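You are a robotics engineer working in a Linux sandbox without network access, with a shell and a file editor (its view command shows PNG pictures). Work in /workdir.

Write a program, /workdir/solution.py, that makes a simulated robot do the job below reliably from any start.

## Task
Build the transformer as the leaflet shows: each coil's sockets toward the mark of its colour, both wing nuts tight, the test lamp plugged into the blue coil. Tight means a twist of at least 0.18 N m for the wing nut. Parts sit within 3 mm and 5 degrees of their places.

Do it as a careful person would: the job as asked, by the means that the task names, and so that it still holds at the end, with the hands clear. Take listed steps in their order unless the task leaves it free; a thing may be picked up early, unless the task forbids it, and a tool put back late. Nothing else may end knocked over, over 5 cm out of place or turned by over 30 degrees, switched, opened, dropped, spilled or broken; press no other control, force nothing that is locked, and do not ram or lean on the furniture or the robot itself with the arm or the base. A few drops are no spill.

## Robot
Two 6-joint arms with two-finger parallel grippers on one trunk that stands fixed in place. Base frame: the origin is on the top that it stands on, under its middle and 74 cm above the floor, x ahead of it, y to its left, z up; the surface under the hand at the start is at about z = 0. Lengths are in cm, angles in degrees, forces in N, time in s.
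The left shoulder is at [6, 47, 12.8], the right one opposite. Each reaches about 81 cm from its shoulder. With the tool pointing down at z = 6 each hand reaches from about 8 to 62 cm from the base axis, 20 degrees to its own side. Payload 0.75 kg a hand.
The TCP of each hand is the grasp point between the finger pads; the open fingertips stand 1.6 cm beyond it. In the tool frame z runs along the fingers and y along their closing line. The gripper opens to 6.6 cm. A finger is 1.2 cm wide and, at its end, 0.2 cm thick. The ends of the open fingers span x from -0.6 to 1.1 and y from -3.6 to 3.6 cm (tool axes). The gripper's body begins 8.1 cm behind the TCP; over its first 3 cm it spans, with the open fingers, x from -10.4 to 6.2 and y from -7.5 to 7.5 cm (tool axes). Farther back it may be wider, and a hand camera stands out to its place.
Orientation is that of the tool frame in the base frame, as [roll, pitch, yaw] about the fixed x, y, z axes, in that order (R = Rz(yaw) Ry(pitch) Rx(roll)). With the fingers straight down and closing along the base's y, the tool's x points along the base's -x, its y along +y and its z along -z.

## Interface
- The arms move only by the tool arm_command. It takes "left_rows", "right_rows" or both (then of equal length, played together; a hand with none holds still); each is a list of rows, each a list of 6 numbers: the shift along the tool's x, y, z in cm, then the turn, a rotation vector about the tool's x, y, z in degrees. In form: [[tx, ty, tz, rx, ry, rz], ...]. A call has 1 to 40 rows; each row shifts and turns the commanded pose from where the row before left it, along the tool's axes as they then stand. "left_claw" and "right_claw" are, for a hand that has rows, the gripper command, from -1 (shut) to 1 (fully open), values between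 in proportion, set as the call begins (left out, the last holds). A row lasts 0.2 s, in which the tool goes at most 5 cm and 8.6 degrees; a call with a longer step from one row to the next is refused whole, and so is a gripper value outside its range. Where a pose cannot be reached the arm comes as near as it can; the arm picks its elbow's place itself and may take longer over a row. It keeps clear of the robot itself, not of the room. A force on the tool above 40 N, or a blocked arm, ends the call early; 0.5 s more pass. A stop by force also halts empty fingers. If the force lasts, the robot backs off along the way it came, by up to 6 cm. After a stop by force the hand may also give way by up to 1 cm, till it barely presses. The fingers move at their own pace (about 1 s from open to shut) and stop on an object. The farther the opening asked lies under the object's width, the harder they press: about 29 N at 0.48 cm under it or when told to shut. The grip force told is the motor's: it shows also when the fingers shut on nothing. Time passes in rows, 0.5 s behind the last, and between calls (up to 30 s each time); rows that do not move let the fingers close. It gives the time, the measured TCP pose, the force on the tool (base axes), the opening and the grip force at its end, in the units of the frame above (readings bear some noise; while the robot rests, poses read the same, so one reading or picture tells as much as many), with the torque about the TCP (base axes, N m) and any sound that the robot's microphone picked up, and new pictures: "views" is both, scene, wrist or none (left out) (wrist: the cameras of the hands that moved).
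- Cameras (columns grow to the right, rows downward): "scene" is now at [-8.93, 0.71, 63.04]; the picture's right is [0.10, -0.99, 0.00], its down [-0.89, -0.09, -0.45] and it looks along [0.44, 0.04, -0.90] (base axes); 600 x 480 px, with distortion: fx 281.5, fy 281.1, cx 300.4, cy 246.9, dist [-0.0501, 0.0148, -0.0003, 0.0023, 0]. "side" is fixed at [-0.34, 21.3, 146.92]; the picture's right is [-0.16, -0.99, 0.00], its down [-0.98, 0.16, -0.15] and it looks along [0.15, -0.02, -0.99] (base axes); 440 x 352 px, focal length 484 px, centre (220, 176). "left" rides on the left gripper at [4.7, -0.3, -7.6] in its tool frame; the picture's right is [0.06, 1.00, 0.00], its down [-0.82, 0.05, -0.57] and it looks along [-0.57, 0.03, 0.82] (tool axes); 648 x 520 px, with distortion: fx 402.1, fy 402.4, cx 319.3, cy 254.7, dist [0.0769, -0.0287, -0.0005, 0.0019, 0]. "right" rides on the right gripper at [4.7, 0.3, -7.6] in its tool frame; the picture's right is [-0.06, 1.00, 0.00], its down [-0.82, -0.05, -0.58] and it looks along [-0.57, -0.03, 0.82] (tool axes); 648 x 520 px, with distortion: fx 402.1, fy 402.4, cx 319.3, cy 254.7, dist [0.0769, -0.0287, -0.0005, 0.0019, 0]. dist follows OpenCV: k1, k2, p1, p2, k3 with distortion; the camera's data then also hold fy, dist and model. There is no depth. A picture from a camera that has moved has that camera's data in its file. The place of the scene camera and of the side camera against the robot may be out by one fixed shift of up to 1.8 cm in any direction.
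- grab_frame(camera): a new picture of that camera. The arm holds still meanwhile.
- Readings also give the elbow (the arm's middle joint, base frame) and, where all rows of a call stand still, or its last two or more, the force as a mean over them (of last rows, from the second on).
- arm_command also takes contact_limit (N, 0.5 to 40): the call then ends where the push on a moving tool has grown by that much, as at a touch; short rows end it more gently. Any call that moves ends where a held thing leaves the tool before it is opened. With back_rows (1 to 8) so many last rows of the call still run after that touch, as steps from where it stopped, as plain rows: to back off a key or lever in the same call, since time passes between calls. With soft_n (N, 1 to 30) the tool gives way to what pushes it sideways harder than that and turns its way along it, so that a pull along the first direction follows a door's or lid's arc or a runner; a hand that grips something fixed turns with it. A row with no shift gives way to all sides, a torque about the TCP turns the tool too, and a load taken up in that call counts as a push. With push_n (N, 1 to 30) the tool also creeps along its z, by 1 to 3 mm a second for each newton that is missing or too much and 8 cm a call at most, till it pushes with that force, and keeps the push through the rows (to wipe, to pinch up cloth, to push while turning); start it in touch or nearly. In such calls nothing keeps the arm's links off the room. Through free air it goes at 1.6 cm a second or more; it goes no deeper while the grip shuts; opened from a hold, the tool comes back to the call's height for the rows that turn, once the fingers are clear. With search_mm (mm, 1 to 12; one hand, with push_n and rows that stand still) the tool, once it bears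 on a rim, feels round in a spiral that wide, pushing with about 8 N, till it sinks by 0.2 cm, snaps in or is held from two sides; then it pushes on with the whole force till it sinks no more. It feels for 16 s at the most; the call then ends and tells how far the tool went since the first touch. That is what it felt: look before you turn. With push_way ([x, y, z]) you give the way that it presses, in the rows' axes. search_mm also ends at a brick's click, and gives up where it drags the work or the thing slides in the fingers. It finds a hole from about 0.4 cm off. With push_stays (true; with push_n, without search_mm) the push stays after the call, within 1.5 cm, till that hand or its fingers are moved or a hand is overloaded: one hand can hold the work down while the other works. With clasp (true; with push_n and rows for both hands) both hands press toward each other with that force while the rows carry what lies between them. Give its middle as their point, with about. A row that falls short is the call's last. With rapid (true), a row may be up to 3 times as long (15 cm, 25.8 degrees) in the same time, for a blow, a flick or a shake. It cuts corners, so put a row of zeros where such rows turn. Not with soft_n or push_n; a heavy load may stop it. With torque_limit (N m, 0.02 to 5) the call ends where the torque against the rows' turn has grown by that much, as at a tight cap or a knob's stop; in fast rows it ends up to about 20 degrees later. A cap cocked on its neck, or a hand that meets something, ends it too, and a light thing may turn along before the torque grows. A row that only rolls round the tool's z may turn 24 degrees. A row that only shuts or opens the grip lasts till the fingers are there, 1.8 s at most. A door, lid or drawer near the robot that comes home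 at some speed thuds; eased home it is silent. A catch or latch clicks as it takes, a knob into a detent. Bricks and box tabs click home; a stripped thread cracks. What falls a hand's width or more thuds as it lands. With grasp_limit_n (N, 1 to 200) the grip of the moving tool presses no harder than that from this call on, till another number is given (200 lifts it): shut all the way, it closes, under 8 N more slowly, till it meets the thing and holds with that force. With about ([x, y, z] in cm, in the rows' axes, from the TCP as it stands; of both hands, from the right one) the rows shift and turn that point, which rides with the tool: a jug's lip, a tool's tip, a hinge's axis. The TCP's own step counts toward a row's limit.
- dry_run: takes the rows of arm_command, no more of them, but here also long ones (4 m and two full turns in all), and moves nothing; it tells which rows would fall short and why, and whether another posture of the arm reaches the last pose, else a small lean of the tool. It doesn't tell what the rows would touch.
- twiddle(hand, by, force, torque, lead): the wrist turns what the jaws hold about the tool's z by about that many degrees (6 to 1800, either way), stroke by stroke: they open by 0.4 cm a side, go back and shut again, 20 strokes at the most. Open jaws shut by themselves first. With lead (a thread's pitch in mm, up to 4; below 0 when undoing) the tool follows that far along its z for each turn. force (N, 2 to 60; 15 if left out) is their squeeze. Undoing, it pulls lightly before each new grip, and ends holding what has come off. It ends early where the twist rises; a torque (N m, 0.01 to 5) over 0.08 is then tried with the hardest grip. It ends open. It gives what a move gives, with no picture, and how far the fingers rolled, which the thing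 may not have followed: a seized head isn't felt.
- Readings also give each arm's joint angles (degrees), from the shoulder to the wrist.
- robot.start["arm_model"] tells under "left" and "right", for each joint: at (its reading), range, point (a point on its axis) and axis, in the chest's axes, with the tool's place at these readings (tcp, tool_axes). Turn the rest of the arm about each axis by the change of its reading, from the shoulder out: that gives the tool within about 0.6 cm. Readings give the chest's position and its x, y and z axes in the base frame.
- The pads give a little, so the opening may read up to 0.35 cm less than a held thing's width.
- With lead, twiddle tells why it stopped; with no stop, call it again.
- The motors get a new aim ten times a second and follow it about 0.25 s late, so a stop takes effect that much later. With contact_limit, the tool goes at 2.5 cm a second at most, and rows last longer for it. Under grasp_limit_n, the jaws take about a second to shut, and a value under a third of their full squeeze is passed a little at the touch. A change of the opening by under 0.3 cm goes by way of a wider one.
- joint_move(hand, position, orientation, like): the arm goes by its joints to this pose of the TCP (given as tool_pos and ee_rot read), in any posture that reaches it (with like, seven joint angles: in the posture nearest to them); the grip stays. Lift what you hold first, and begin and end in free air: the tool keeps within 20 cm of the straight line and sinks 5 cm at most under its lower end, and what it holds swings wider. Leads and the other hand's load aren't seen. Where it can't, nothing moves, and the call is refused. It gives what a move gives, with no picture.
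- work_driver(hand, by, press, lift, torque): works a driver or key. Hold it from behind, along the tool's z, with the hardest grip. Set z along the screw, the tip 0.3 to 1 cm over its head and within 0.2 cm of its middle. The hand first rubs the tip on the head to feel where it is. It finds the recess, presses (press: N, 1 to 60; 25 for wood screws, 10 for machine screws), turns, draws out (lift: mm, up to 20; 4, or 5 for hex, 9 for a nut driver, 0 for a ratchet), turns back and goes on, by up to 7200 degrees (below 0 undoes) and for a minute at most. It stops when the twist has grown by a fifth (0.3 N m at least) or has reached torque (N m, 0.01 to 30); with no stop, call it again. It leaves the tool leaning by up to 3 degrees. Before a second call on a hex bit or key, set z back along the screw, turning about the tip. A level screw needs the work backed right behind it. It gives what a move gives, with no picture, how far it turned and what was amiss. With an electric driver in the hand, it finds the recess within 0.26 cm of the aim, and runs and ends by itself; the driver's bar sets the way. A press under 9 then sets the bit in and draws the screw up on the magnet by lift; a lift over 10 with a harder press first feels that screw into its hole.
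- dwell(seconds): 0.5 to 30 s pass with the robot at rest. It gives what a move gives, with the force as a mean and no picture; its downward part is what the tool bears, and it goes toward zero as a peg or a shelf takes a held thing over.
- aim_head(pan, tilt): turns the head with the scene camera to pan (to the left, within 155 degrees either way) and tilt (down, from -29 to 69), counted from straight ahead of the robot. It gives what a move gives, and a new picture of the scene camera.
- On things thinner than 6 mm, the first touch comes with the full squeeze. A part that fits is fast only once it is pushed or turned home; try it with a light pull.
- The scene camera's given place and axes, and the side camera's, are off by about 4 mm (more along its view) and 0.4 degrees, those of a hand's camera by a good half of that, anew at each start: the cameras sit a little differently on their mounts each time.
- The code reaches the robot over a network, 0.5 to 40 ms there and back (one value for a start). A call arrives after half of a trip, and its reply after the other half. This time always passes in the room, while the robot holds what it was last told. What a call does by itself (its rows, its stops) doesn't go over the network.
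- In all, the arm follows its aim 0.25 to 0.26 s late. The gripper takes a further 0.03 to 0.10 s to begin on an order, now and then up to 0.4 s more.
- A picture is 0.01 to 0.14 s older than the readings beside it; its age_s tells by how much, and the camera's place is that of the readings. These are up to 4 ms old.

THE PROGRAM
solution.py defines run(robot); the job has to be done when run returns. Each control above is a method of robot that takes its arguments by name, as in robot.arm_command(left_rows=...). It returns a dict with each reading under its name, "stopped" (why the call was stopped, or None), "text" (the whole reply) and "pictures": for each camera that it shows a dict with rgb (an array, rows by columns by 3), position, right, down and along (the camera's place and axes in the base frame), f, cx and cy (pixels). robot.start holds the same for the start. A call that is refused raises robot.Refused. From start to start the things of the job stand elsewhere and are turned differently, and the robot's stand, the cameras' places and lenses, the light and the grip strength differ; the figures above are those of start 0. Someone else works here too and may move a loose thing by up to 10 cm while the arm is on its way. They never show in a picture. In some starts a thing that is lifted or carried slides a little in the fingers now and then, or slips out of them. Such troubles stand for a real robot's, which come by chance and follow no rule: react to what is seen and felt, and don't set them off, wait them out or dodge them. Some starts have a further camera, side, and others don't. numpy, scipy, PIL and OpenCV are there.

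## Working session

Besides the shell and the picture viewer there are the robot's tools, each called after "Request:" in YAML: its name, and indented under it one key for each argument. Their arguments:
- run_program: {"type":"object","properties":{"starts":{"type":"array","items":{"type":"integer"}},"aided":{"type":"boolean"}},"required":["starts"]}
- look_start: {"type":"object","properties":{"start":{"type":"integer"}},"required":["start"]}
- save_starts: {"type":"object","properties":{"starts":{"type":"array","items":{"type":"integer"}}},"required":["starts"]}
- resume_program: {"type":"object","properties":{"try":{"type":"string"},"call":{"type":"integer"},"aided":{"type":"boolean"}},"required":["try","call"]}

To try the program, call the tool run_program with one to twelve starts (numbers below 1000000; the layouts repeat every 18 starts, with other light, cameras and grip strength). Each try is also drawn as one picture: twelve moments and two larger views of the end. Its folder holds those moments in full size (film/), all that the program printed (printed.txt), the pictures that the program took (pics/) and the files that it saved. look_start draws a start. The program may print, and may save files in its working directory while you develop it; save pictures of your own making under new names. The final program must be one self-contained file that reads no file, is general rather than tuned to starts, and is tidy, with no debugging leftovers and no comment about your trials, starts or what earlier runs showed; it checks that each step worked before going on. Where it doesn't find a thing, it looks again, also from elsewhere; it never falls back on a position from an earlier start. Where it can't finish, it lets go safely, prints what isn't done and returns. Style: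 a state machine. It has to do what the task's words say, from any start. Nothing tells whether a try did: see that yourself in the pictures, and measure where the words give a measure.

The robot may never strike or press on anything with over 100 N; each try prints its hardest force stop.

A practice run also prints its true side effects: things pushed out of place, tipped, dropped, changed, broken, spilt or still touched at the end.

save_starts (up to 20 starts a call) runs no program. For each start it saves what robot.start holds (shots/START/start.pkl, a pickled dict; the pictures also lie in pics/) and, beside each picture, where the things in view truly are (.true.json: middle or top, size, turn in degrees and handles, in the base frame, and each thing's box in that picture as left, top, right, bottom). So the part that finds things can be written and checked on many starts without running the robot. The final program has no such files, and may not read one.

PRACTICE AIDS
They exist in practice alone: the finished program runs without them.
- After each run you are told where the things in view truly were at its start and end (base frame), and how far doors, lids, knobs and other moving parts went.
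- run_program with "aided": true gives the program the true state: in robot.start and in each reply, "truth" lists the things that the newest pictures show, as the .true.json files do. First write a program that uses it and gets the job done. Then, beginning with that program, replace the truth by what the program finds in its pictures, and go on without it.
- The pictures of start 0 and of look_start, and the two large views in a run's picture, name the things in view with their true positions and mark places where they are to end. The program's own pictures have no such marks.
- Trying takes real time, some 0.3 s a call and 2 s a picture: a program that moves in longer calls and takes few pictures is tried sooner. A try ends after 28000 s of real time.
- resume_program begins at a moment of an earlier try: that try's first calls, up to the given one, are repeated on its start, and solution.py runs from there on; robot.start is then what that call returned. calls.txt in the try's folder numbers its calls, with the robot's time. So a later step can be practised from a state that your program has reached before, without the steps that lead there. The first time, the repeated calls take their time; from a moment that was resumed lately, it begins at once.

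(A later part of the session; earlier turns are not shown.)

```bash
cd /workdir; ls -la . src dev runs; wc -l src/*; cat src/00_head.py src/10_shapes.py
```

```text
.:
total 44
drwxr-xr-x  8 agent agent  4096 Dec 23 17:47 .
drwxr-xr-x 22 root  root   4096 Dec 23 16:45 ..
drwxr-xr-x  2 agent agent  4096 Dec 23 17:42 dev
drwxr-xr-x  2 agent agent  4096 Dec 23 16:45 pics
drwxr-xr-x  8 agent agent  4096 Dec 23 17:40 runs
drwxr-xr-x 20 agent agent  4096 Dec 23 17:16 shots
-rw-r--r--  1 agent agent 10556 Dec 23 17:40 solution.py
drwxr-xr-x  2 agent agent  4096 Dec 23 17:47 src
drwxr-xr-x  3 agent agent  4096 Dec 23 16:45 start0

dev:
total 100
drwxr-xr-x 2 agent agent  4096 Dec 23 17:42 .
drwxr-xr-x 8 agent agent  4096 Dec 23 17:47 ..
-rw-r--r-- 1 agent agent  1759 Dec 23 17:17 base.py
-rw-r--r-- 1 agent agent 22245 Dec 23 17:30 cal.pkl
-rw-r--r-- 1 agent agent  2268 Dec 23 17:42 calfing.py
-rw-r--r-- 1 agent agent  3269 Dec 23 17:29 calib.py
-rw-r--r-- 1 agent agent  1279 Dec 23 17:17 e1.py
-rw-r--r-- 1 agent agent  2672 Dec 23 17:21 e2.py
-rw-r--r-- 1 agent agent   843 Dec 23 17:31 e3.py
-rw-r--r-- 1 agent agent  2063 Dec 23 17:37 e4.py
-rw-r--r-- 1 agent agent  1482 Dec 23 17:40 e5.py
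-rw-r--r-- 1 agent agent  6023 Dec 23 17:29 fit0.py
-rw-r--r-- 1 agent agent  6674 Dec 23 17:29 geo.py
-rw-r--r-- 1 agent agent   659 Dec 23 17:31 kin0.py
-rw-r--r-- 1 agent agent   432 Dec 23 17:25 lg.py
-rw-r--r-- 1 agent agent   715 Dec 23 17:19 mont.py
-rw-r--r-- 1 agent agent  3380 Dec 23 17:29 shapes0.py
-rw-r--r-- 1 agent agent   878 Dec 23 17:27 view0.py

runs:
total 32
drwxr-xr-x 8 agent agent 4096 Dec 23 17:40 .
drwxr-xr-x 8 agent agent 4096 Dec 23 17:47 ..
drwxr-xr-x 4 agent agent 4096 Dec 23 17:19 002_start2
drwxr-xr-x 4 agent agent 4096 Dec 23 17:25 003_start4
drwxr-xr-x 4 agent agent 4096 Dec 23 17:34 004_start5
drwxr-xr-x 4 agent agent 4096 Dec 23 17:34 004_start6
drwxr-xr-x 4 agent agent 4096 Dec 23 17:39 005_start5
drwxr-xr-x 4 agent agent 4096 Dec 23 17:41 006_start5

src:
total 48
drwxr-xr-x 2 agent agent  4096 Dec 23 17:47 .
drwxr-xr-x 8 agent agent  4096 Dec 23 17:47 ..
-rw-r--r-- 1 agent agent  2489 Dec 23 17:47 00_head.py
-rw-r--r-- 1 agent agent 10910 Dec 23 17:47 10_shapes.py
-rw-r--r-- 1 agent agent  6831 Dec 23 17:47 20_view.py
-rw-r--r-- 1 agent agent 13795 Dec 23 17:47 30_belief.py
  102 src/00_head.py
  241 src/10_shapes.py
  115 src/20_view.py
  270 src/30_belief.py
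  728 total
"""Builds the demountable transformer: core, coils, yoke, clamp bar, wing nuts, test lamp.

Every part has an edge model. Each picture is fitted with these models and refines one common estimate
of the parts' poses, the cameras' mounts and the arms' errors. A state machine picks each part, checks
it in the hand, sets it in by small felt steps and checks its seat. Units: cm, degrees, N.
"""
import itertools

import cv2
import numpy as np
from scipy.spatial.transform import Rotation

# ------------------------------------------------------------------------------------------ geometry

X, Y, Z = np.eye(3)
DOWN = np.diag([-1.0, 1.0, -1.0])


def rot(axis, degrees=1.0):
    return cv2.Rodrigues(np.radians(np.asarray(axis, float) * degrees))[0]


def rotvec(R):
    return Rotation.from_matrix(R).as_rotvec(degrees=True)


def pose(p=(0, 0, 0), R=np.eye(3)):
    T = np.eye(4)
    T[:3, :3], T[:3, 3] = R, p
    return T


def turned(yaw):
    return pose(R=rot(Z, yaw))


def inv(T):
    return pose(-T[:3, :3].T @ T[:3, 3], T[:3, :3].T)


def apply(T, points):
    return np.asarray(points, float) @ T[:3, :3].T + T[:3, 3]


def norm(v):
    return np.linalg.norm(v, axis=-1)


def unit(v):
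    return v / np.maximum(norm(v), 1e-9)[..., None]


def wrap(degrees, period=360):
    return (degrees + period / 2) % period - period / 2


def yaw_of(T):
    return np.degrees(np.arctan2(T[1, 0] - T[0, 1], T[0, 0] + T[1, 1]))


def tilt_of(T):
    return np.degrees(np.arccos(np.clip(T[2, 2], -1, 1)))


def nudged(T, step):
    """T shifted by step[:3] and turned about its own origin by step[3:], both in the outer axes."""
    return pose(T[:3, 3] + step[:3], rot(step[3:]) @ T[:3, :3])


def gap(A, B):
    """The step that takes pose B to pose A."""
    return np.r_[A[:3, 3] - B[:3, 3], rotvec(A[:3, :3] @ B[:3, :3].T)]


def shifted(T, shift):
    return pose(T[:3, 3] + shift, T[:3, :3])


def raised(T, height):
    return shifted(T, height * Z)


def lever(offset):
    """Maps a step of a rigid body about one point to the same step about a point that far off."""
    x, y, z = np.radians(offset)
    M = np.eye(6)
    M[:3, 3:] = [[0, z, -y], [-z, 0, x], [y, -x, 0]]
    return M


def both(R):
    """Turns both halves of a step."""
    M = np.zeros((6, 6))
    M[:3, :3] = M[3:, 3:] = R[:3, :3]
    return M


def spread(shift, turn):
    """Standard deviations of a step, from one number or three for each half."""
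    return np.r_[np.ones(3) * shift, np.ones(3) * turn]


# -------------------------------------------------------------------------------------------- models

CONVEX, CONCAVE, FLANK = range(3)
RED, BLUE, DARK, BRIGHT = range(4)


class Shape:
    """A thing as short pieces of its edges, spots of its colour, and the boxes that it fills."""

    def __init__(self, spacing=0.45, symmetric=True):
        self.spacing, self.symmetric = spacing, symmetric
        self.pieces, self.spots, self.boxes = [], [], []

    def piece(self, point, along, face1, face2, bevel=0.0, weight=1.0, sign=0, kind=CONVEX):
        self.pieces.append(np.r_[point, along, face1, face2, bevel, weight, sign, kind])

    def line(self, a, b, face1, face2, bevel=0.0, weight=1.0, sign=0, kind=CONVEX):
        length = norm(b - a)
        count, margin = max(1, round(length / self.spacing)), min(0.3, (0.1 + bevel) / length)
        for t in margin + (1 - 2 * margin) * (np.arange(count) + 0.5) / count:
            self.piece(a + t * (b - a), (b - a) / length, face1, face2, bevel, weight, sign, kind)

    def solid(self, lo, hi):
        self.boxes.append([np.minimum(lo, hi), np.maximum(lo, hi)])

    def prism(self, outline, axis, start, end, bevel=0.04, weight=1.0, foot=0.5):
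        """A counterclockwise outline drawn out along an axis; foot weighs the edges that it stands on."""
        w, u, v = np.roll(np.eye(3), -axis, 0)
        corners = [a * u + b * v for a, b in outline]
        following = corners[1:] + corners[:1]
        sides = [unit(np.cross(q - p, w)) for p, q in zip(corners, following)]
        for i, (p, q) in enumerate(zip(corners, following)):
            for level, cap in ((start, -w), (end, w)):
                low = min(cap[2], sides[i][2]) < -0.5
                self.line(p + level * w, q + level * w, sides[i], cap, bevel, weight * (foot if low else 1))
            ridge = (p + start * w, p + end * w, sides[i - 1], sides[i])
            if np.cross(sides[i - 1], sides[i]) @ w > 0:
                self.line(*ridge, bevel, weight)
            else:
                self.line(*ridge, 0, 0.3 * weight, kind=CONCAVE)

    def block(self, lo, hi, bevel=0.04, weight=1.0, foot=0.5):
        self.solid(lo, hi)
        (x0, y0, z0), (x1, y1, z1) = self.boxes[-1]
        self.prism([(x0, y0), (x1, y0), (x1, y1), (x0, y1)], 2, z0, z1, bevel, weight, foot)

    def patch(self, centre, u, v, weight=1.0, sign=0):
        """A flat rectangle with half sides u and v; sign is 1 if it is darker than its ground, -1 if lighter."""
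        corners = np.array(centre) + [-u - v, u - v, u + v, v - u]
        face = unit(np.cross(u, v))
        for a, b in zip(corners, np.roll(corners, -1, 0)):
            self.line(a, b, face, face, 0, weight, sign)

    def ring(self, centre, radius, sign=0, weight=1.0, count=12, face=Z, rim=False):
        """A level circle: a drawn one or a hole, or the rim of a cylinder."""
        for angle in np.arange(count) * 2 * np.pi / count:
            out = np.array([np.cos(angle), np.sin(angle), 0])
            self.piece(centre + radius * out, np.cross(face, out), face, out if rim else face, 0, weight, sign)

    def rod(self, y, z0, z1, r0, r1=None, spacing=None):
        """The two flanks of an upright cylinder or cone."""
        r1 = r1 or r0
        count = max(1, round((z1 - z0) / (spacing or self.spacing)))
        for t, way in itertools.product((np.arange(count) + 0.5) / count, (1, -1)):
            self.piece([0, y, z0 + t * (z1 - z0)], way * Z, way * (r1 - r0) / (z1 - z0) * X, Z,
                       r0 + t * (r1 - r0), kind=FLANK)
        r = 0.85 * min(r0, r1)
        self.solid([-r, y - r, z0], [r, y + r, z1])

    def paint(self, colour, xs, ys, z):
        self.spots += [[x, y, z, colour] for x in xs for y in ys]

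    def done(self):
        self.pieces, self.spots = np.array(self.pieces), np.array(self.spots, float).reshape(-1, 4)
        self.boxes = np.array(self.boxes, float).reshape(-1, 2, 3)
        self.points = self.pieces[:, :3]
        self.lo, self.hi = self.boxes[:, 0].min(0), self.boxes[:, 1].max(0)
        self.middle, self.radius = (self.lo + self.hi) / 2, norm(self.points[:, :2]).max()
        return self

    def edges(self, eye):
        """Rows of point, direction, weight and sign for the edge pieces that an eye can see."""
        point, along, face1, face2 = (self.pieces[:, i:i + 3] for i in (0, 3, 6, 9))
        bevel, weight, sign, kind = self.pieces[:, 12:].T
        view = unit(eye - point)
        less, more = np.sort([(face1 * view).sum(1), (face2 * view).sum(1)], 0)
        across, outward = unit(np.cross(along, view)), face1 + face2
        skyline, flank = less < 0.03, kind == FLANK
        bulge = np.where(skyline[:, None], across * np.sign((across * outward).sum(1))[:, None], unit(outward))
        point = point + bevel[:, None] * np.where(flank[:, None], across, bulge - outward)
        along = np.where(flank[:, None], unit(along + across * face1[:, :1]), along)
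        crease = ~flank & ~skyline & ((face1 * face2).sum(1) < 0.9)
        weight = weight * np.where(crease, np.where(bevel > 0.12, 0.1, 0.5), 1)
        shown = flank | np.where(kind == CONCAVE, less > 0.1, more > 0.12)
        shown &= (np.abs((along * view).sum(1)) < 0.97) & (weight > 0)
        rows = np.c_[point, along, weight, sign][shown]
        return rows[~hidden(self.boxes, eye, rows[:, :3])]


def hidden(boxes, eye, points, margin=-0.03):
    """Which points lie behind the boxes for an eye."""
    ray = (points - eye + 1e-9)[:, None]
    t0, t1 = (boxes[:, 0] - margin - eye) / ray, (boxes[:, 1] + margin - eye) / ray
    enter, leave = np.minimum(t0, t1).max(2), np.maximum(t0, t1).min(2)
    return ((enter < leave) & (leave > 0) & (enter < 1 - 0.1 / norm(ray))).any(1)


def distance(boxes, points):
    """How far the nearest of the points is from the boxes."""
    outside = np.maximum(boxes[:, 0] - points[:, None], points[:, None] - boxes[:, 1])
    return norm(np.maximum(outside, 0)).min(initial=99.0)


# The kit's measures. A part's origin is under its middle; built in, its x points away from the marks.
BOARD_TOP, PLATE_TOP = 1.0, 2.8
LIMB, POST, MARK = 3.7, 7.8, np.array([-6.65, 3.7, 0])
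CORE_HEIGHT, BAR_LEVEL, BAR_THICKNESS, STUD_TOP = 6.6, 8.6, 0.8, 10.6
SOCKETS = np.array([-4.19, 0, 1.7])
LAMP_PINS = 1.35


def board_shape():
    s = Shape(1.2)
    s.block([-13, -30, -1], [13, 30, 0], 0.15, 0.3, 0.3)
    s.patch([0, 0, 0], 12.61 * X, 29.61 * Y, 0.7, 1)
    return s.done()


def stand_shape():
    s = Shape(0.7, symmetric=False)
    s.block([-7.5, -10, -1.5], [5, 10, 0], 0.3, 0.5, 0)
    s.spacing = 0.45
    for k in (1, -1):
        s.block([-2.18, k * 4.77, 0], [2.18, k * 6.38, 1.99], 0.08, 1, 0.3)
        s.block([k * 1.07, -4.85, 0], [k * 1.62, 4.85, 0.74], 0.05, 0.7, 0.3)
        s.rod(k * POST, 0.3, 8.56, 0.515)
        s.rod(k * POST, 8.56, STUD_TOP - 0.15, 0.29, spacing=0.3)
        s.ring([0, k * POST, 8.56], 0.515, weight=0.5, rim=True)
        s.ring([0, k * POST, STUD_TOP + 0.02], 0.22, weight=0.5, count=8, rim=True)
        s.patch(MARK * [1, k, 1], 0.755 * X, 2.505 * Y, 2)
    return s.done()


def core_shape():
    s, h = Shape(), CORE_HEIGHT
    s.prism([(-4.7, 0), (4.7, 0), (4.7, h), (2.7, h), (2.7, 1.98), (-2.7, 1.98), (-2.7, h), (-4.7, h)], 0, -1, 1)
    s.solid([-1, -4.7, 0], [1, 4.7, 2])
    for k in (1, -1):
        s.solid([-1, k * LIMB - 1, 0], [1, k * LIMB + 1, h])
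        s.rod(k * LIMB, h, h + 0.35, 0.245, spacing=0.15)
    return s.done()


def coil_shape(colour):
    s = Shape(symmetric=False)
    s.block([-2.6, -2.6, 3.9], [2.6, 2.6, 4.19], foot=0)
    s.block([-2.6, -2.6, 0], [2.6, 2.6, 0.3], weight=0.3, foot=1)
    s.solid([-2.4, -2.4, 0], [2.4, 2.4, 4.1])
    s.patch([0, 0, 4.19], 1.075 * X, 1.075 * Y, 1, 1)
    s.block([-5.29, -2.19, 0], [-2.4, 2.19, 1.7], 0.08)
    s.patch([-5.29, 0, 0.79], -1.81 * Y, 0.565 * Z, 1, -1)
    for k in (1, -1):
        s.ring(SOCKETS + k * 0.95 * Y, 0.2, 1)
        s.ring(SOCKETS + k * 0.95 * Y, 0.37, -1)
    s.paint(colour, (-1.8, 1.8), (-1.8, 0, 1.8), 4.2)
    s.paint(colour, (-4.8,), (-1.7, 0, 1.7), 1.7)
    return s.done()


def yoke_shape():
    s = Shape()
    s.block([-1, -4.7, 0], [1, 4.7, 2])
    for k in (1, -1):
        s.ring([0, k * LIMB, 2], 0.295, 1, 1.5)
    return s.done()


def bar_shape():
    s = Shape(0.6)
    s.block([-1, -9, 0], [1, 9, BAR_THICKNESS])
    for k in (1, -1):
        s.ring([0, k * POST, BAR_THICKNESS], 0.355, 1, 1.5)
    s.paint(DARK, (0,), np.linspace(-8, 8, 9), BAR_THICKNESS)
    return s.done()


def nut_shape():
    s = Shape(0.3)
    s.rod(0, 0, 1.1, 0.8, 0.63)
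    s.ring([0, 0, 0], 0.8, weight=0.3, count=16, face=-Z, rim=True)
    s.ring([0, 0, 1.1], 0.63, weight=0.7, count=16, rim=True)
    s.ring([0, 0, 1.1], 0.31, 1, 2)
    for k in (1, -1):
        s.block([-0.15, k * 0.65, 0.38], [0.15, k * 1.68, 1.97], 0.08, foot=1)
    s.paint(BRIGHT, (0,), (-1.4, -0.9, 0.9, 1.4), 2)
    return s.done()


def lamp_shape():
    s = Shape(0.35)
    s.block([-0.87, -1.8, 0], [0.87, 1.8, 1.75], 0.15, foot=1)
    s.rod(0, 1.75, 2.2, 0.45, spacing=0.2)
    s.solid([-0.5, -0.5, 1.75], [0.5, 0.5, 3.5])
    s.paint(BRIGHT, (-0.4, 0.4), (-1.3, -0.8, 0.8, 1.3), 1.75)
    return s.done()


SHAPES = {"stand": stand_shape(), "board": board_shape(), "red coil": coil_shape(RED),
          "blue coil": coil_shape(BLUE), "clamp bar": bar_shape(), "core": core_shape(), "yoke": yoke_shape(),
          "lamp": lamp_shape(), "first nut": nut_shape(), "second nut": nut_shape()}


def finger_outline(width, side):
    """A finger's outline as the hand's camera sees it, in the tool frame: down the back, up the front."""
    corners = np.array([[-3.03, 0.79, -6.45], [-0.138, 0, 1.617], [0.863, 0, 1.617], [0.863, 0.15, 1.617],
                        [1.775, 2.189, -3.0]])
    return (corners + width / 2 * Y) * [1, side, 1]


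def finger_edges(width):
    """Edge rows (as Shape.edges gives them) of both fingers."""
    rows = []
    for side in (1, -1):
        top, back, front, outer, base = finger_outline(width, side)
        for a, b, count in ((top, back, 18), (back, front, 6), (outer, (outer + base) / 2, 12)):
            for t in np.linspace(0.15, 0.88, count):
                rows.append(np.r_[a + t * (b - a), -side * unit(b - a), 1, 1])
    return np.array(rows)


def hand_boxes(width):
    """The room that a hand takes up, in the tool frame."""
    boxes = [[[-3.5, -7.5, -20], [3.5, 7.5, -8.1]], [[-10.4, -2.5, -14], [-3.5, 2.5, -8.1]],
             [[3.5, -1.5, -12], [6.2, 1.5, -7.3]]]
    for z0, z1, x0, x1, thick in ((0.8, 1.6, -0.45, 1.05, 0.5), (0, 0.8, -0.7, 1.2, 0.9), (-2, 0, -1.45, 1.6, 1.75),
                                  (-4.5, -2, -2.3, 2.1, 2.4), (-8.1, -4.5, -3.3, 3.0, 2.6)):
        boxes += [[[x0, width / 2, z0], [x1, width / 2 + thick, z1]],
                  [[x0, -width / 2 - thick, z0], [x1, -width / 2, z1]]]
    return np.array(boxes)
```

```bash
cd /workdir; cat src/20_view.py src/30_belief.py
```

```text
# ------------------------------------------------------------------------------------------ pictures

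class View:
    """One picture with its camera's model. Points are in the camera's frame."""

    def __init__(self, camera, picture):
        self.camera, self.image = camera, np.asarray(picture["rgb"]).astype(np.float32)
        u, _, v = np.linalg.svd(np.array([picture["right"], picture["down"], picture["along"]], float).T)
        self.told = pose(picture["position"], u @ v)
        self.focal = np.array([picture["f"], picture.get("fy", picture["f"])])
        self.centre = np.array([picture["cx"], picture["cy"]])
        self.dist = np.array(picture.get("dist", np.zeros(5)), float)
        self.size = np.array(self.image.shape[1::-1])
        self.covered = np.zeros(self.image.shape[:2], np.uint8)
        self.cache = {}

    def pixel(self, points):
        flat = np.clip(points[..., :2] / np.maximum(points[..., 2:], 0.3), -1.8, 1.8)
        (x, y), (k1, k2, p1, p2, k3) = np.moveaxis(flat, -1, 0), self.dist
        r = np.minimum(x * x + y * y, 2.0)
        gain = 1 + r * (k1 + r * (k2 + r * k3))
        bent = [x * gain + 2 * p1 * x * y + p2 * (r + 2 * x * x), y * gain + p1 * (r + 2 * y * y) + 2 * p2 * x * y]
        return np.stack(bent, -1) * self.focal + self.centre

    def project(self, T, rows):
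        """Pixels and picture normals of a thing's edge rows, and the pixels' change with a step of its pose T."""
        points = apply(T, rows[:, :3])
        pixels = self.pixel(points)
        along = unit(self.pixel(points + 0.01 * rows[:, 3:6] @ T[:3, :3].T) - pixels)
        depth = np.maximum(points[:, 2:], 0.3)
        slope = np.zeros((len(rows), 2, 3))
        slope[:, [0, 1], [0, 1]] = self.focal / depth
        slope[:, :, 2] = -self.focal * points[:, :2] / depth ** 2
        swing = np.radians(np.cross((points - T[:3, 3])[:, None], slope))
        return pixels, along[:, ::-1] * [-1, 1], np.concatenate([slope, swing], 2)

    def shows(self, points, fingers=False):
        """Which points fall into the picture and aren't behind the camera's own fingers."""
        pixels = self.pixel(points)
        inside = (points[:, 2] > 2) & (pixels > 4).all(1) & (pixels < self.size - 5).all(1)
        if not fingers:
            inside[inside] = self.at(self.covered, pixels[inside]) == 0
        return inside

    def at(self, layer, pixels, *which):
        column, row = np.moveaxis(np.clip(pixels + 0.5, 0, self.size - 1).astype(np.int32), -1, 0)
        return layer[(*which, row, column)]

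    def cover_fingers(self, mount, width):
        self.covered[:] = 0
        for side in (1, -1):
            corners = apply(inv(mount), finger_outline(width, side))
            outline = self.pixel(np.concatenate([np.linspace(a, b, 8) for a, b in zip(corners, corners[1:])]))
            far = outline[-1] + 8 * (outline[-1] - outline[-3])
            outline = np.r_[outline, [far, [far[0], 2000], [outline[0, 0], 2000]]]
            cv2.fillPoly(self.covered, [np.round(outline).astype(np.int32)], 1)
        self.covered = cv2.dilate(self.covered, np.ones((11, 11), np.uint8))
        self.cache = {}

    def nearest_edges(self, pixels, normals, signs, sigma):
        """For each pixel: offset of the likeliest edge along its normal, trust in it, and how well it fits."""
        reach = int(2.5 * np.max(sigma) + 3)
        offsets, taps = np.arange(-reach, reach + 1), np.linspace(-2.4, 2.4, 4)
        grid = (pixels[:, None, None] + offsets[:, None, None] * normals[:, None, None]
                + taps[:, None] * (normals[:, ::-1] * [1, -1])[:, None, None])
        colours = cv2.remap(self.image, grid.reshape(len(pixels), -1, 2).astype(np.float32), None,
                            cv2.INTER_LINEAR, borderMode=cv2.BORDER_REPLICATE)
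        colours = colours.reshape(*grid.shape[:3], 3).mean(2)
        change = (colours[:, 2:] - colours[:, :-2]) / 2
        strength = np.sqrt((change ** 2).mean(2)) * (signs[:, None] * change.sum(2) >= 0)
        before, here, after = strength[:, :-2], strength[:, 1:-1], strength[:, 2:]
        peak = (here > before) & (here >= after)
        place = offsets[2:-2] + peak * 0.5 * (before - after) / np.minimum(before - 2 * here + after, -1e-6)
        contrast = (here / (1.2 + 0.025 * colours[:, 2:-2].mean(2))) ** 2
        merit = peak * contrast / (1 + contrast) * np.sqrt(here / np.maximum(here.max(1, keepdims=True), 1e-6))
        merit *= np.exp(-0.5 * (place / np.reshape(sigma, (-1, 1))) ** 2)
        best = np.arange(len(pixels)), merit.argmax(1)
        return place[best], merit[best] / (merit.sum(1) + 0.1), merit[best]

    def layers(self, blur):
        """Pictures of edge strength in eight directions, then of the four colours, for coarse searches."""
        if blur not in self.cache:
            smooth = cv2.GaussianBlur(self.image, (0, 0), 0.7)
            grey = smooth.mean(2)
            dx, dy = (cv2.Sobel(smooth, -1, i, 1 - i) / 8 for i in (1, 0))
            xx, xy, yy = (dx * dx).mean(2), (dx * dy).mean(2), (dy * dy).mean(2)
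            layers = []
            for angle in np.arange(8) * np.pi / 8:
                c, s = np.float32([np.cos(angle), np.sin(angle)])
                across = np.maximum(c * c * xx + 2 * c * s * xy + s * s * yy, 0)
                excess = np.maximum(np.sqrt(across) - 2 * np.sqrt(np.maximum(xx + yy - across, 0)), 0)
                contrast = (excess / (1.5 + 0.03 * grey)) ** 2 * (self.covered == 0)
                layer = cv2.dilate(contrast / (1 + contrast), np.ones((2 * blur + 1,) * 2, np.uint8))
                layer = cv2.GaussianBlur(layer, (0, 0), blur)
                layers.append(layer - 0.6 * cv2.blur(layer, (12 * blur + 1,) * 2))
            red, green, blue = np.moveaxis(smooth, 2, 0)
            ground = np.percentile(grey[self.covered == 0], 90) + 1
            for measure in ((red - np.maximum(green, blue)) / (red + 20) / 0.45,
                            (blue - np.maximum(red, green)) / (blue + 20) / 0.3,
                            (0.45 - grey / ground) / 0.15, (grey / ground - 0.55) / 0.25):
                layers.append(np.clip(measure, 0, 1))
            layers = np.array(layers, np.float32)
            layers[:, self.covered > 0] = layers[:, [0, -1]] = layers[:, :, [0, -1]] = 0.05
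            self.cache[blur] = layers
        return self.cache[blur]

    def support(self, pixels, normals, weights, blur):
        """How much edge there is under each of many placings of the same edge pieces."""
        direction = np.round(np.arctan2(normals[:, 1], normals[:, 0]) * 8 / np.pi).astype(int) % 8
        return self.at(self.layers(blur), pixels, direction) @ weights / weights.sum()

    def colour(self, pixels, colours, blur):
        return self.at(self.layers(blur), pixels, 8 + np.asarray(colours, int)).mean(-1)


# -------------------------------------------------------------------------------------------- belief

HANDS = ("left", "right")
JOINT_ERRORS = np.array([1.0, 0.8, 1.0, 2.0, 2.0, 3.0])
ARM_RESIDUE = spread(0.06, 0.15)
PICTURE_ERROR = spread(0.012, 0.08)
FOUND = 0.5


class Belief:
    """One Gaussian estimate of the things' poses, the cameras' mounts and the errors of the arms' readings.

    Poses come with their change for a step of the whole estimate. A held thing is kept in its tool's frame.
    """

    def __init__(self, arms, mounts):
        self.arms, self.holder, self.known = arms, {}, set()
        self.value, sigmas = {"scene": np.zeros(6)}, [spread(1.0, 0.5)]
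        for hand in HANDS:
            self.value.update({(hand, "joints"): np.zeros(6), (hand, "residue"): np.zeros(6),
                               (hand, "mount"): mounts[hand]})
            sigmas += [JOINT_ERRORS, ARM_RESIDUE, spread(0.25, 0.25)]
        self.value.update({name: np.eye(4) for name in SHAPES})
        self.slot = {key: slice(6 * i, 6 * i + 6) for i, key in enumerate(self.value)}
        self.cov = np.diag(np.r_[np.concatenate(sigmas), np.zeros(6 * len(SHAPES))] ** 2)
        self.still = np.zeros(len(self.cov))

    def entry(self, key, step=None):
        change, value = np.zeros((6, len(self.cov))), self.value[key]
        change[:, self.slot[key]] = np.eye(6)
        if step is not None:
            value = value + step[self.slot[key]] if value.ndim == 1 else nudged(value, step[self.slot[key]])
        return value, change

    def shift(self, step):
        self.value = {key: self.entry(key, step)[0] for key in self.value}

    @staticmethod
    def chain(outer, inner):
        (A, dA), (B, dB) = outer, inner
        return A @ B, lever(A[:3, :3] @ B[:3, 3]) @ dA + both(A) @ dB

    @staticmethod
    def between(frame, thing):
        (A, dA), (B, dB) = frame, thing
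        return inv(A) @ B, both(A).T @ (dB - lever(B[:3, 3] - A[:3, 3]) @ dA)

    def tool(self, hand, step=None):
        arm = self.arms[hand]
        (joints, d_joints), (residue, d_residue) = (self.entry((hand, k), step) for k in ("joints", "residue"))
        return nudged(arm.reading, arm.jacobian @ joints + residue), arm.jacobian @ d_joints + d_residue

    def reading_error(self, hand, jacobian):
        return jacobian @ self.value[hand, "joints"] + self.value[hand, "residue"]

    def camera(self, view, step=None):
        if view.camera in HANDS:
            return self.chain(self.tool(view.camera, step), self.entry((view.camera, "mount"), step))
        error, change = self.entry("scene", step)
        return nudged(view.told, error), change

    def thing(self, name, step=None):
        if name in HANDS:
            return self.tool(name, step)
        own = self.entry(name, step)
        return self.chain(self.tool(self.holder[name], step), own) if name in self.holder else own

    def __getitem__(self, name):
        return self.thing(name)[0]

    def doubt(self, name, against):
        """Standard deviations of one thing's pose in another's frame."""
        change = self.between(self.thing(against), self.thing(name))[1]
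        return np.sqrt(np.maximum(np.diag(change @ self.cov @ change.T), 0))

    def restate(self, key, value, change):
        """Makes an entry a function of the present estimate."""
        self.value[key] = value
        rows = change @ self.cov
        corner = rows @ change.T
        self.cov[self.slot[key]], self.cov[:, self.slot[key]] = rows, rows.T
        self.cov[self.slot[key], self.slot[key]] = corner

    def loosen(self, key, sigmas, axes=np.eye(6)):
        self.cov[self.slot[key], self.slot[key]] += axes * np.square(sigmas) @ axes.T

    def suppose(self, name, T, sigmas):
        """Starts a lying thing's estimate afresh."""
        self.holder.pop(name, None)
        self.known.add(name)
        self.restate(name, T, np.zeros((6, len(self.cov))))
        self.loosen(name, sigmas)

    def forget(self, name):
        self.holder.pop(name, None)
        self.known.discard(name)

    def attach(self, name, hand):
        self.restate(name, *self.between(self.tool(hand), self.thing(name)))
        self.holder[name] = hand

    def detach(self, name):
        self.restate(name, *self.thing(name))
        del self.holder[name]

    def tell(self, change, error, sigmas):
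        """Takes in a measurement: change @ step should equal error."""
        rows = change @ self.cov
        gain = np.linalg.solve(rows @ change.T + np.diag(np.square(sigmas)), rows).T
        self.shift(gain @ error)
        self.cov -= gain @ rows

    def moved(self, hand, step):
        """What the joints' errors don't explain is forgotten as the hand moves on."""
        kept = np.exp(-norm(step[:3]) / 15 - norm(step[3:]) / 90)
        value, change = self.entry((hand, "residue"))
        self.restate((hand, "residue"), kept * value, kept * change)
        self.loosen((hand, "residue"), ARM_RESIDUE * np.sqrt(1 - kept ** 2))

    def blockers(self, view, step=None):
        """Boxes and poses in the camera's frame of all that may hide something."""
        into = inv(self.camera(view, step)[0])
        found = {name: (SHAPES[name].boxes, into @ self.thing(name, step)[0]) for name in self.known - {"board"}}
        for hand in set(HANDS) - {view.camera}:
            found[hand] = hand_boxes(self.arms[hand].width) + [[-0.2], [0.2]], into @ self.tool(hand, step)[0]
        return found

    def visible(self, view, names, step=None):
        """The edge rows that the picture should show of each of these things."""
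        blockers, camera, found = self.blockers(view, step), self.camera(view, step), {}
        for name in names:
            T = self.between(camera, self.thing(name, step))[0]
            rows = finger_edges(self.arms[name].width) if name in HANDS else SHAPES[name].edges(inv(T)[:3, 3])
            rows = rows[view.shows(apply(T, rows[:, :3]), fingers=name in HANDS)]
            for other, (boxes, B) in blockers.items():
                if other != name and name not in HANDS and len(rows):
                    rows = rows[~hidden(boxes, inv(B)[:3, 3], apply(inv(B) @ T, rows[:, :3]))]
            if len(rows) >= 8:
                found[name] = rows
        return found

    def refine(self, view, names, step, sigmas):
        """Fits the things' edges from a first step on. Gives the step, its information, and each thing's fit."""
        information, fits, size = np.zeros_like(self.cov), {}, len(self.cov)
        for turn, sigma in enumerate(sigmas):
            if turn in (0, len(sigmas) - 2):
                edges = self.visible(view, names, step)
            information, pull, camera, fits = np.zeros((size, size)), np.zeros(size), self.camera(view, step), {}
            for name, rows in edges.items():
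                T, change = self.between(camera, self.thing(name, step))
                pixels, normals, slopes = view.project(T, rows)
                offset, trust, merit = view.nearest_edges(pixels, normals, rows[:, 7], sigma)
                A, weight = np.einsum("ni,nij->nj", normals, slopes), rows[:, 6] * trust / sigma ** 2
                H = A.T @ (A * weight[:, None])
                damping = np.linalg.inv(np.eye(6) + H * PICTURE_ERROR ** 2)
                information += change.T @ damping @ H @ change
                pull += change.T @ damping @ A.T @ (weight * offset)
                fits[name] = (merit @ rows[:, 6] / rows[:, 6].sum(), rows[:, 6].sum())
            step = self.cov @ np.linalg.solve(np.eye(size) + information @ self.cov, pull + information @ step)
        return step, information, fits

    def guesses(self, view, names, count):
        """First steps for a fit, from a coarse search over the ways in which the estimate may be wrong."""
        edges, camera = self.visible(view, names), self.camera(view)
        if not edges:
            return []
        parts = []
        for name, rows in edges.items():
            T, change = self.between(camera, self.thing(name))
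            pixels, normals, slopes = view.project(T, rows)
            parts.append((pixels, normals, slopes @ change, rows[:, 6]))
        pixels, normals, slopes, weights = (np.concatenate(p) for p in zip(*parts))
        some = np.linspace(0, len(pixels) - 1, min(len(pixels), 240)).astype(int)
        values, vectors = np.linalg.eigh(self.cov)
        root = vectors * np.sqrt(np.maximum(values, 0))
        slopes = slopes[some].reshape(-1, len(self.cov))
        _, sizes, ways = np.linalg.svd(slopes @ root / np.sqrt(len(some)), full_matrices=False)
        if sizes[0] < 1.5:
            return [self.still]
        blur = 3 if sizes[0] > 8 else 2
        axes = [np.arange(-(3 * s // (2 * blur)), 3 * s // (2 * blur) + 1) * 2 * blur / s for s in sizes[:4] + 1e-9]
        grid = np.stack(np.meshgrid(*axes), -1).reshape(-1, len(axes))
        grid = grid[np.argsort(norm(grid))][:min(60000, (norm(grid) < 3.2).sum())]
        basis = root @ ways[:len(axes)].T
        moves = np.float32(grid) @ np.float32(slopes @ basis).T
        score = view.support(np.float32(pixels[some]) + moves.reshape(len(grid), -1, 2), normals[some],
                             weights[some], blur) - 0.004 * norm(grid) ** 2
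        found = [self.still]
        for _ in range(min(count, len(grid))):
            best = score.argmax()
            found.append(basis @ grid[best])
            score[norm((grid - grid[best]) * sizes[:len(axes)]) < 3 * blur] = -9
        return found

    def attempt(self, view, names, count=3):
        """The best fit of a group of things, as refine gives it."""
        def merit(result):
            step, _, fits = result
            oddness = step @ np.linalg.solve(self.cov + 1e-6 * np.eye(len(step)), step)
            return sum((fit - 0.3) * weight for fit, weight in fits.values()) - 0.3 * oddness

        results = [self.refine(view, names, step, (4, 3, 2, 1.5, 1.2, 1, 1))
                   for step in self.guesses(view, names, count)]
        return max(results, key=merit, default=(self.still, None, {}))

    def absorb(self, view, names, count=3):
        """Takes in what the picture shows of those things of a group that fit. Gives each one's fit."""
        step, information, fits = self.attempt(view, names, count)
        good = [name for name in fits if fits[name][0] >= FOUND]
        if good:
            if len(good) < len(fits):
                step, information, better = self.refine(view, good, step, (2, 1.5, 1, 1))
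                fits.update(better)
            self.shift(step)
            cov = self.cov @ np.linalg.inv(np.eye(len(step)) + information @ self.cov)
            self.cov = (cov + cov.T) / 2
        return fits

    def observe(self, view, unsure=()):
        """Fits a picture: first the things that lie where they did, then each unsure one by itself."""
        unsure = [name for name in unsure if name in self.known]
        fits = self.absorb(view, [name for name in SHAPES if name in self.known and name not in unsure])
        for name in unsure:
            fits.update(self.absorb(view, [name], 5))
        return fits

    def search(self, view, name, level, centre, reach, count=6):
        """Likely poses, best first, of a thing that stands at this level within reach of a centre."""
        shape, into = SHAPES[name], inv(self.camera(view)[0])
        blur = 1 if view.camera == "scene" else 3
        grain = 1.6 * blur * norm(apply(into, [*centre, level])) / view.focal[0]
        cell = max(6.0, shape.radius / 2)
        ticks = np.arange(-cell / 2, cell / 2, grain)
        moves = np.array([[x, y, 0] for x in ticks for y in ticks])
        period = 180 if shape.symmetric else 360
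        yaws = np.linspace(0, period, int(np.radians(period) * shape.radius / grain / 1.8) + 2)[:-1]
        layers, saved = view.layers(blur), view.layers(blur).copy()
        for other, (boxes, T) in self.blockers(view).items():
            for lo, hi in boxes if other not in (name, "stand") else ():
                corners = apply(T, list(itertools.product(*zip(lo - 0.15, hi + 0.15))))
                if corners[:, 2].min() > 1:
                    blank = np.zeros_like(view.covered)
                    cv2.fillConvexPoly(blank, cv2.convexHull(np.int32(view.pixel(corners))), 1)
                    layers[:, blank > 0] = 0.05
        found = []
        for x, y in itertools.product(*(c + cell * np.arange(-round(r / cell), round(r / cell) + 1)
                                        for c, r in zip(centre, reach))):
            if not view.shows(apply(into, [[x, y, level]] + moves[::7])).any():
                continue
            for yaw in yaws:
                W = pose([x, y, level], rot(Z, yaw))
                rows = shape.edges(inv(into @ W)[:3, 3])
                rows = rows[::len(rows) // 90 + 1]
                spots = np.c_[shape.spots[:, :3], np.tile(X, (len(shape.spots), 1))]
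                pixels, normals, slopes = view.project(into @ W, np.r_[rows[:, :6], spots])
                pixels = pixels + (moves @ into[:3, :3].T @ slopes[..., :3].reshape(-1, 3).T).reshape(len(moves), -1, 2)
                score = view.support(pixels[:, :len(rows)], normals[:len(rows)], rows[:, 6], blur)
                if len(spots):
                    score *= 0.3 + 0.7 * view.colour(pixels[:, len(rows):], shape.spots[:, 3], blur)
                found.append((score.max(), shifted(W, moves[score.argmax()])))
        layers[:] = saved
        best = []
        for score, T in sorted(found, key=lambda item: -item[0]):
            if all(norm(apply(T, shape.points[::9]) - apply(B, shape.points[::9])).mean() > 3 * grain for _, B in best):
                best.append((score, T))
            if len(best) == count:
                break
        return best
```

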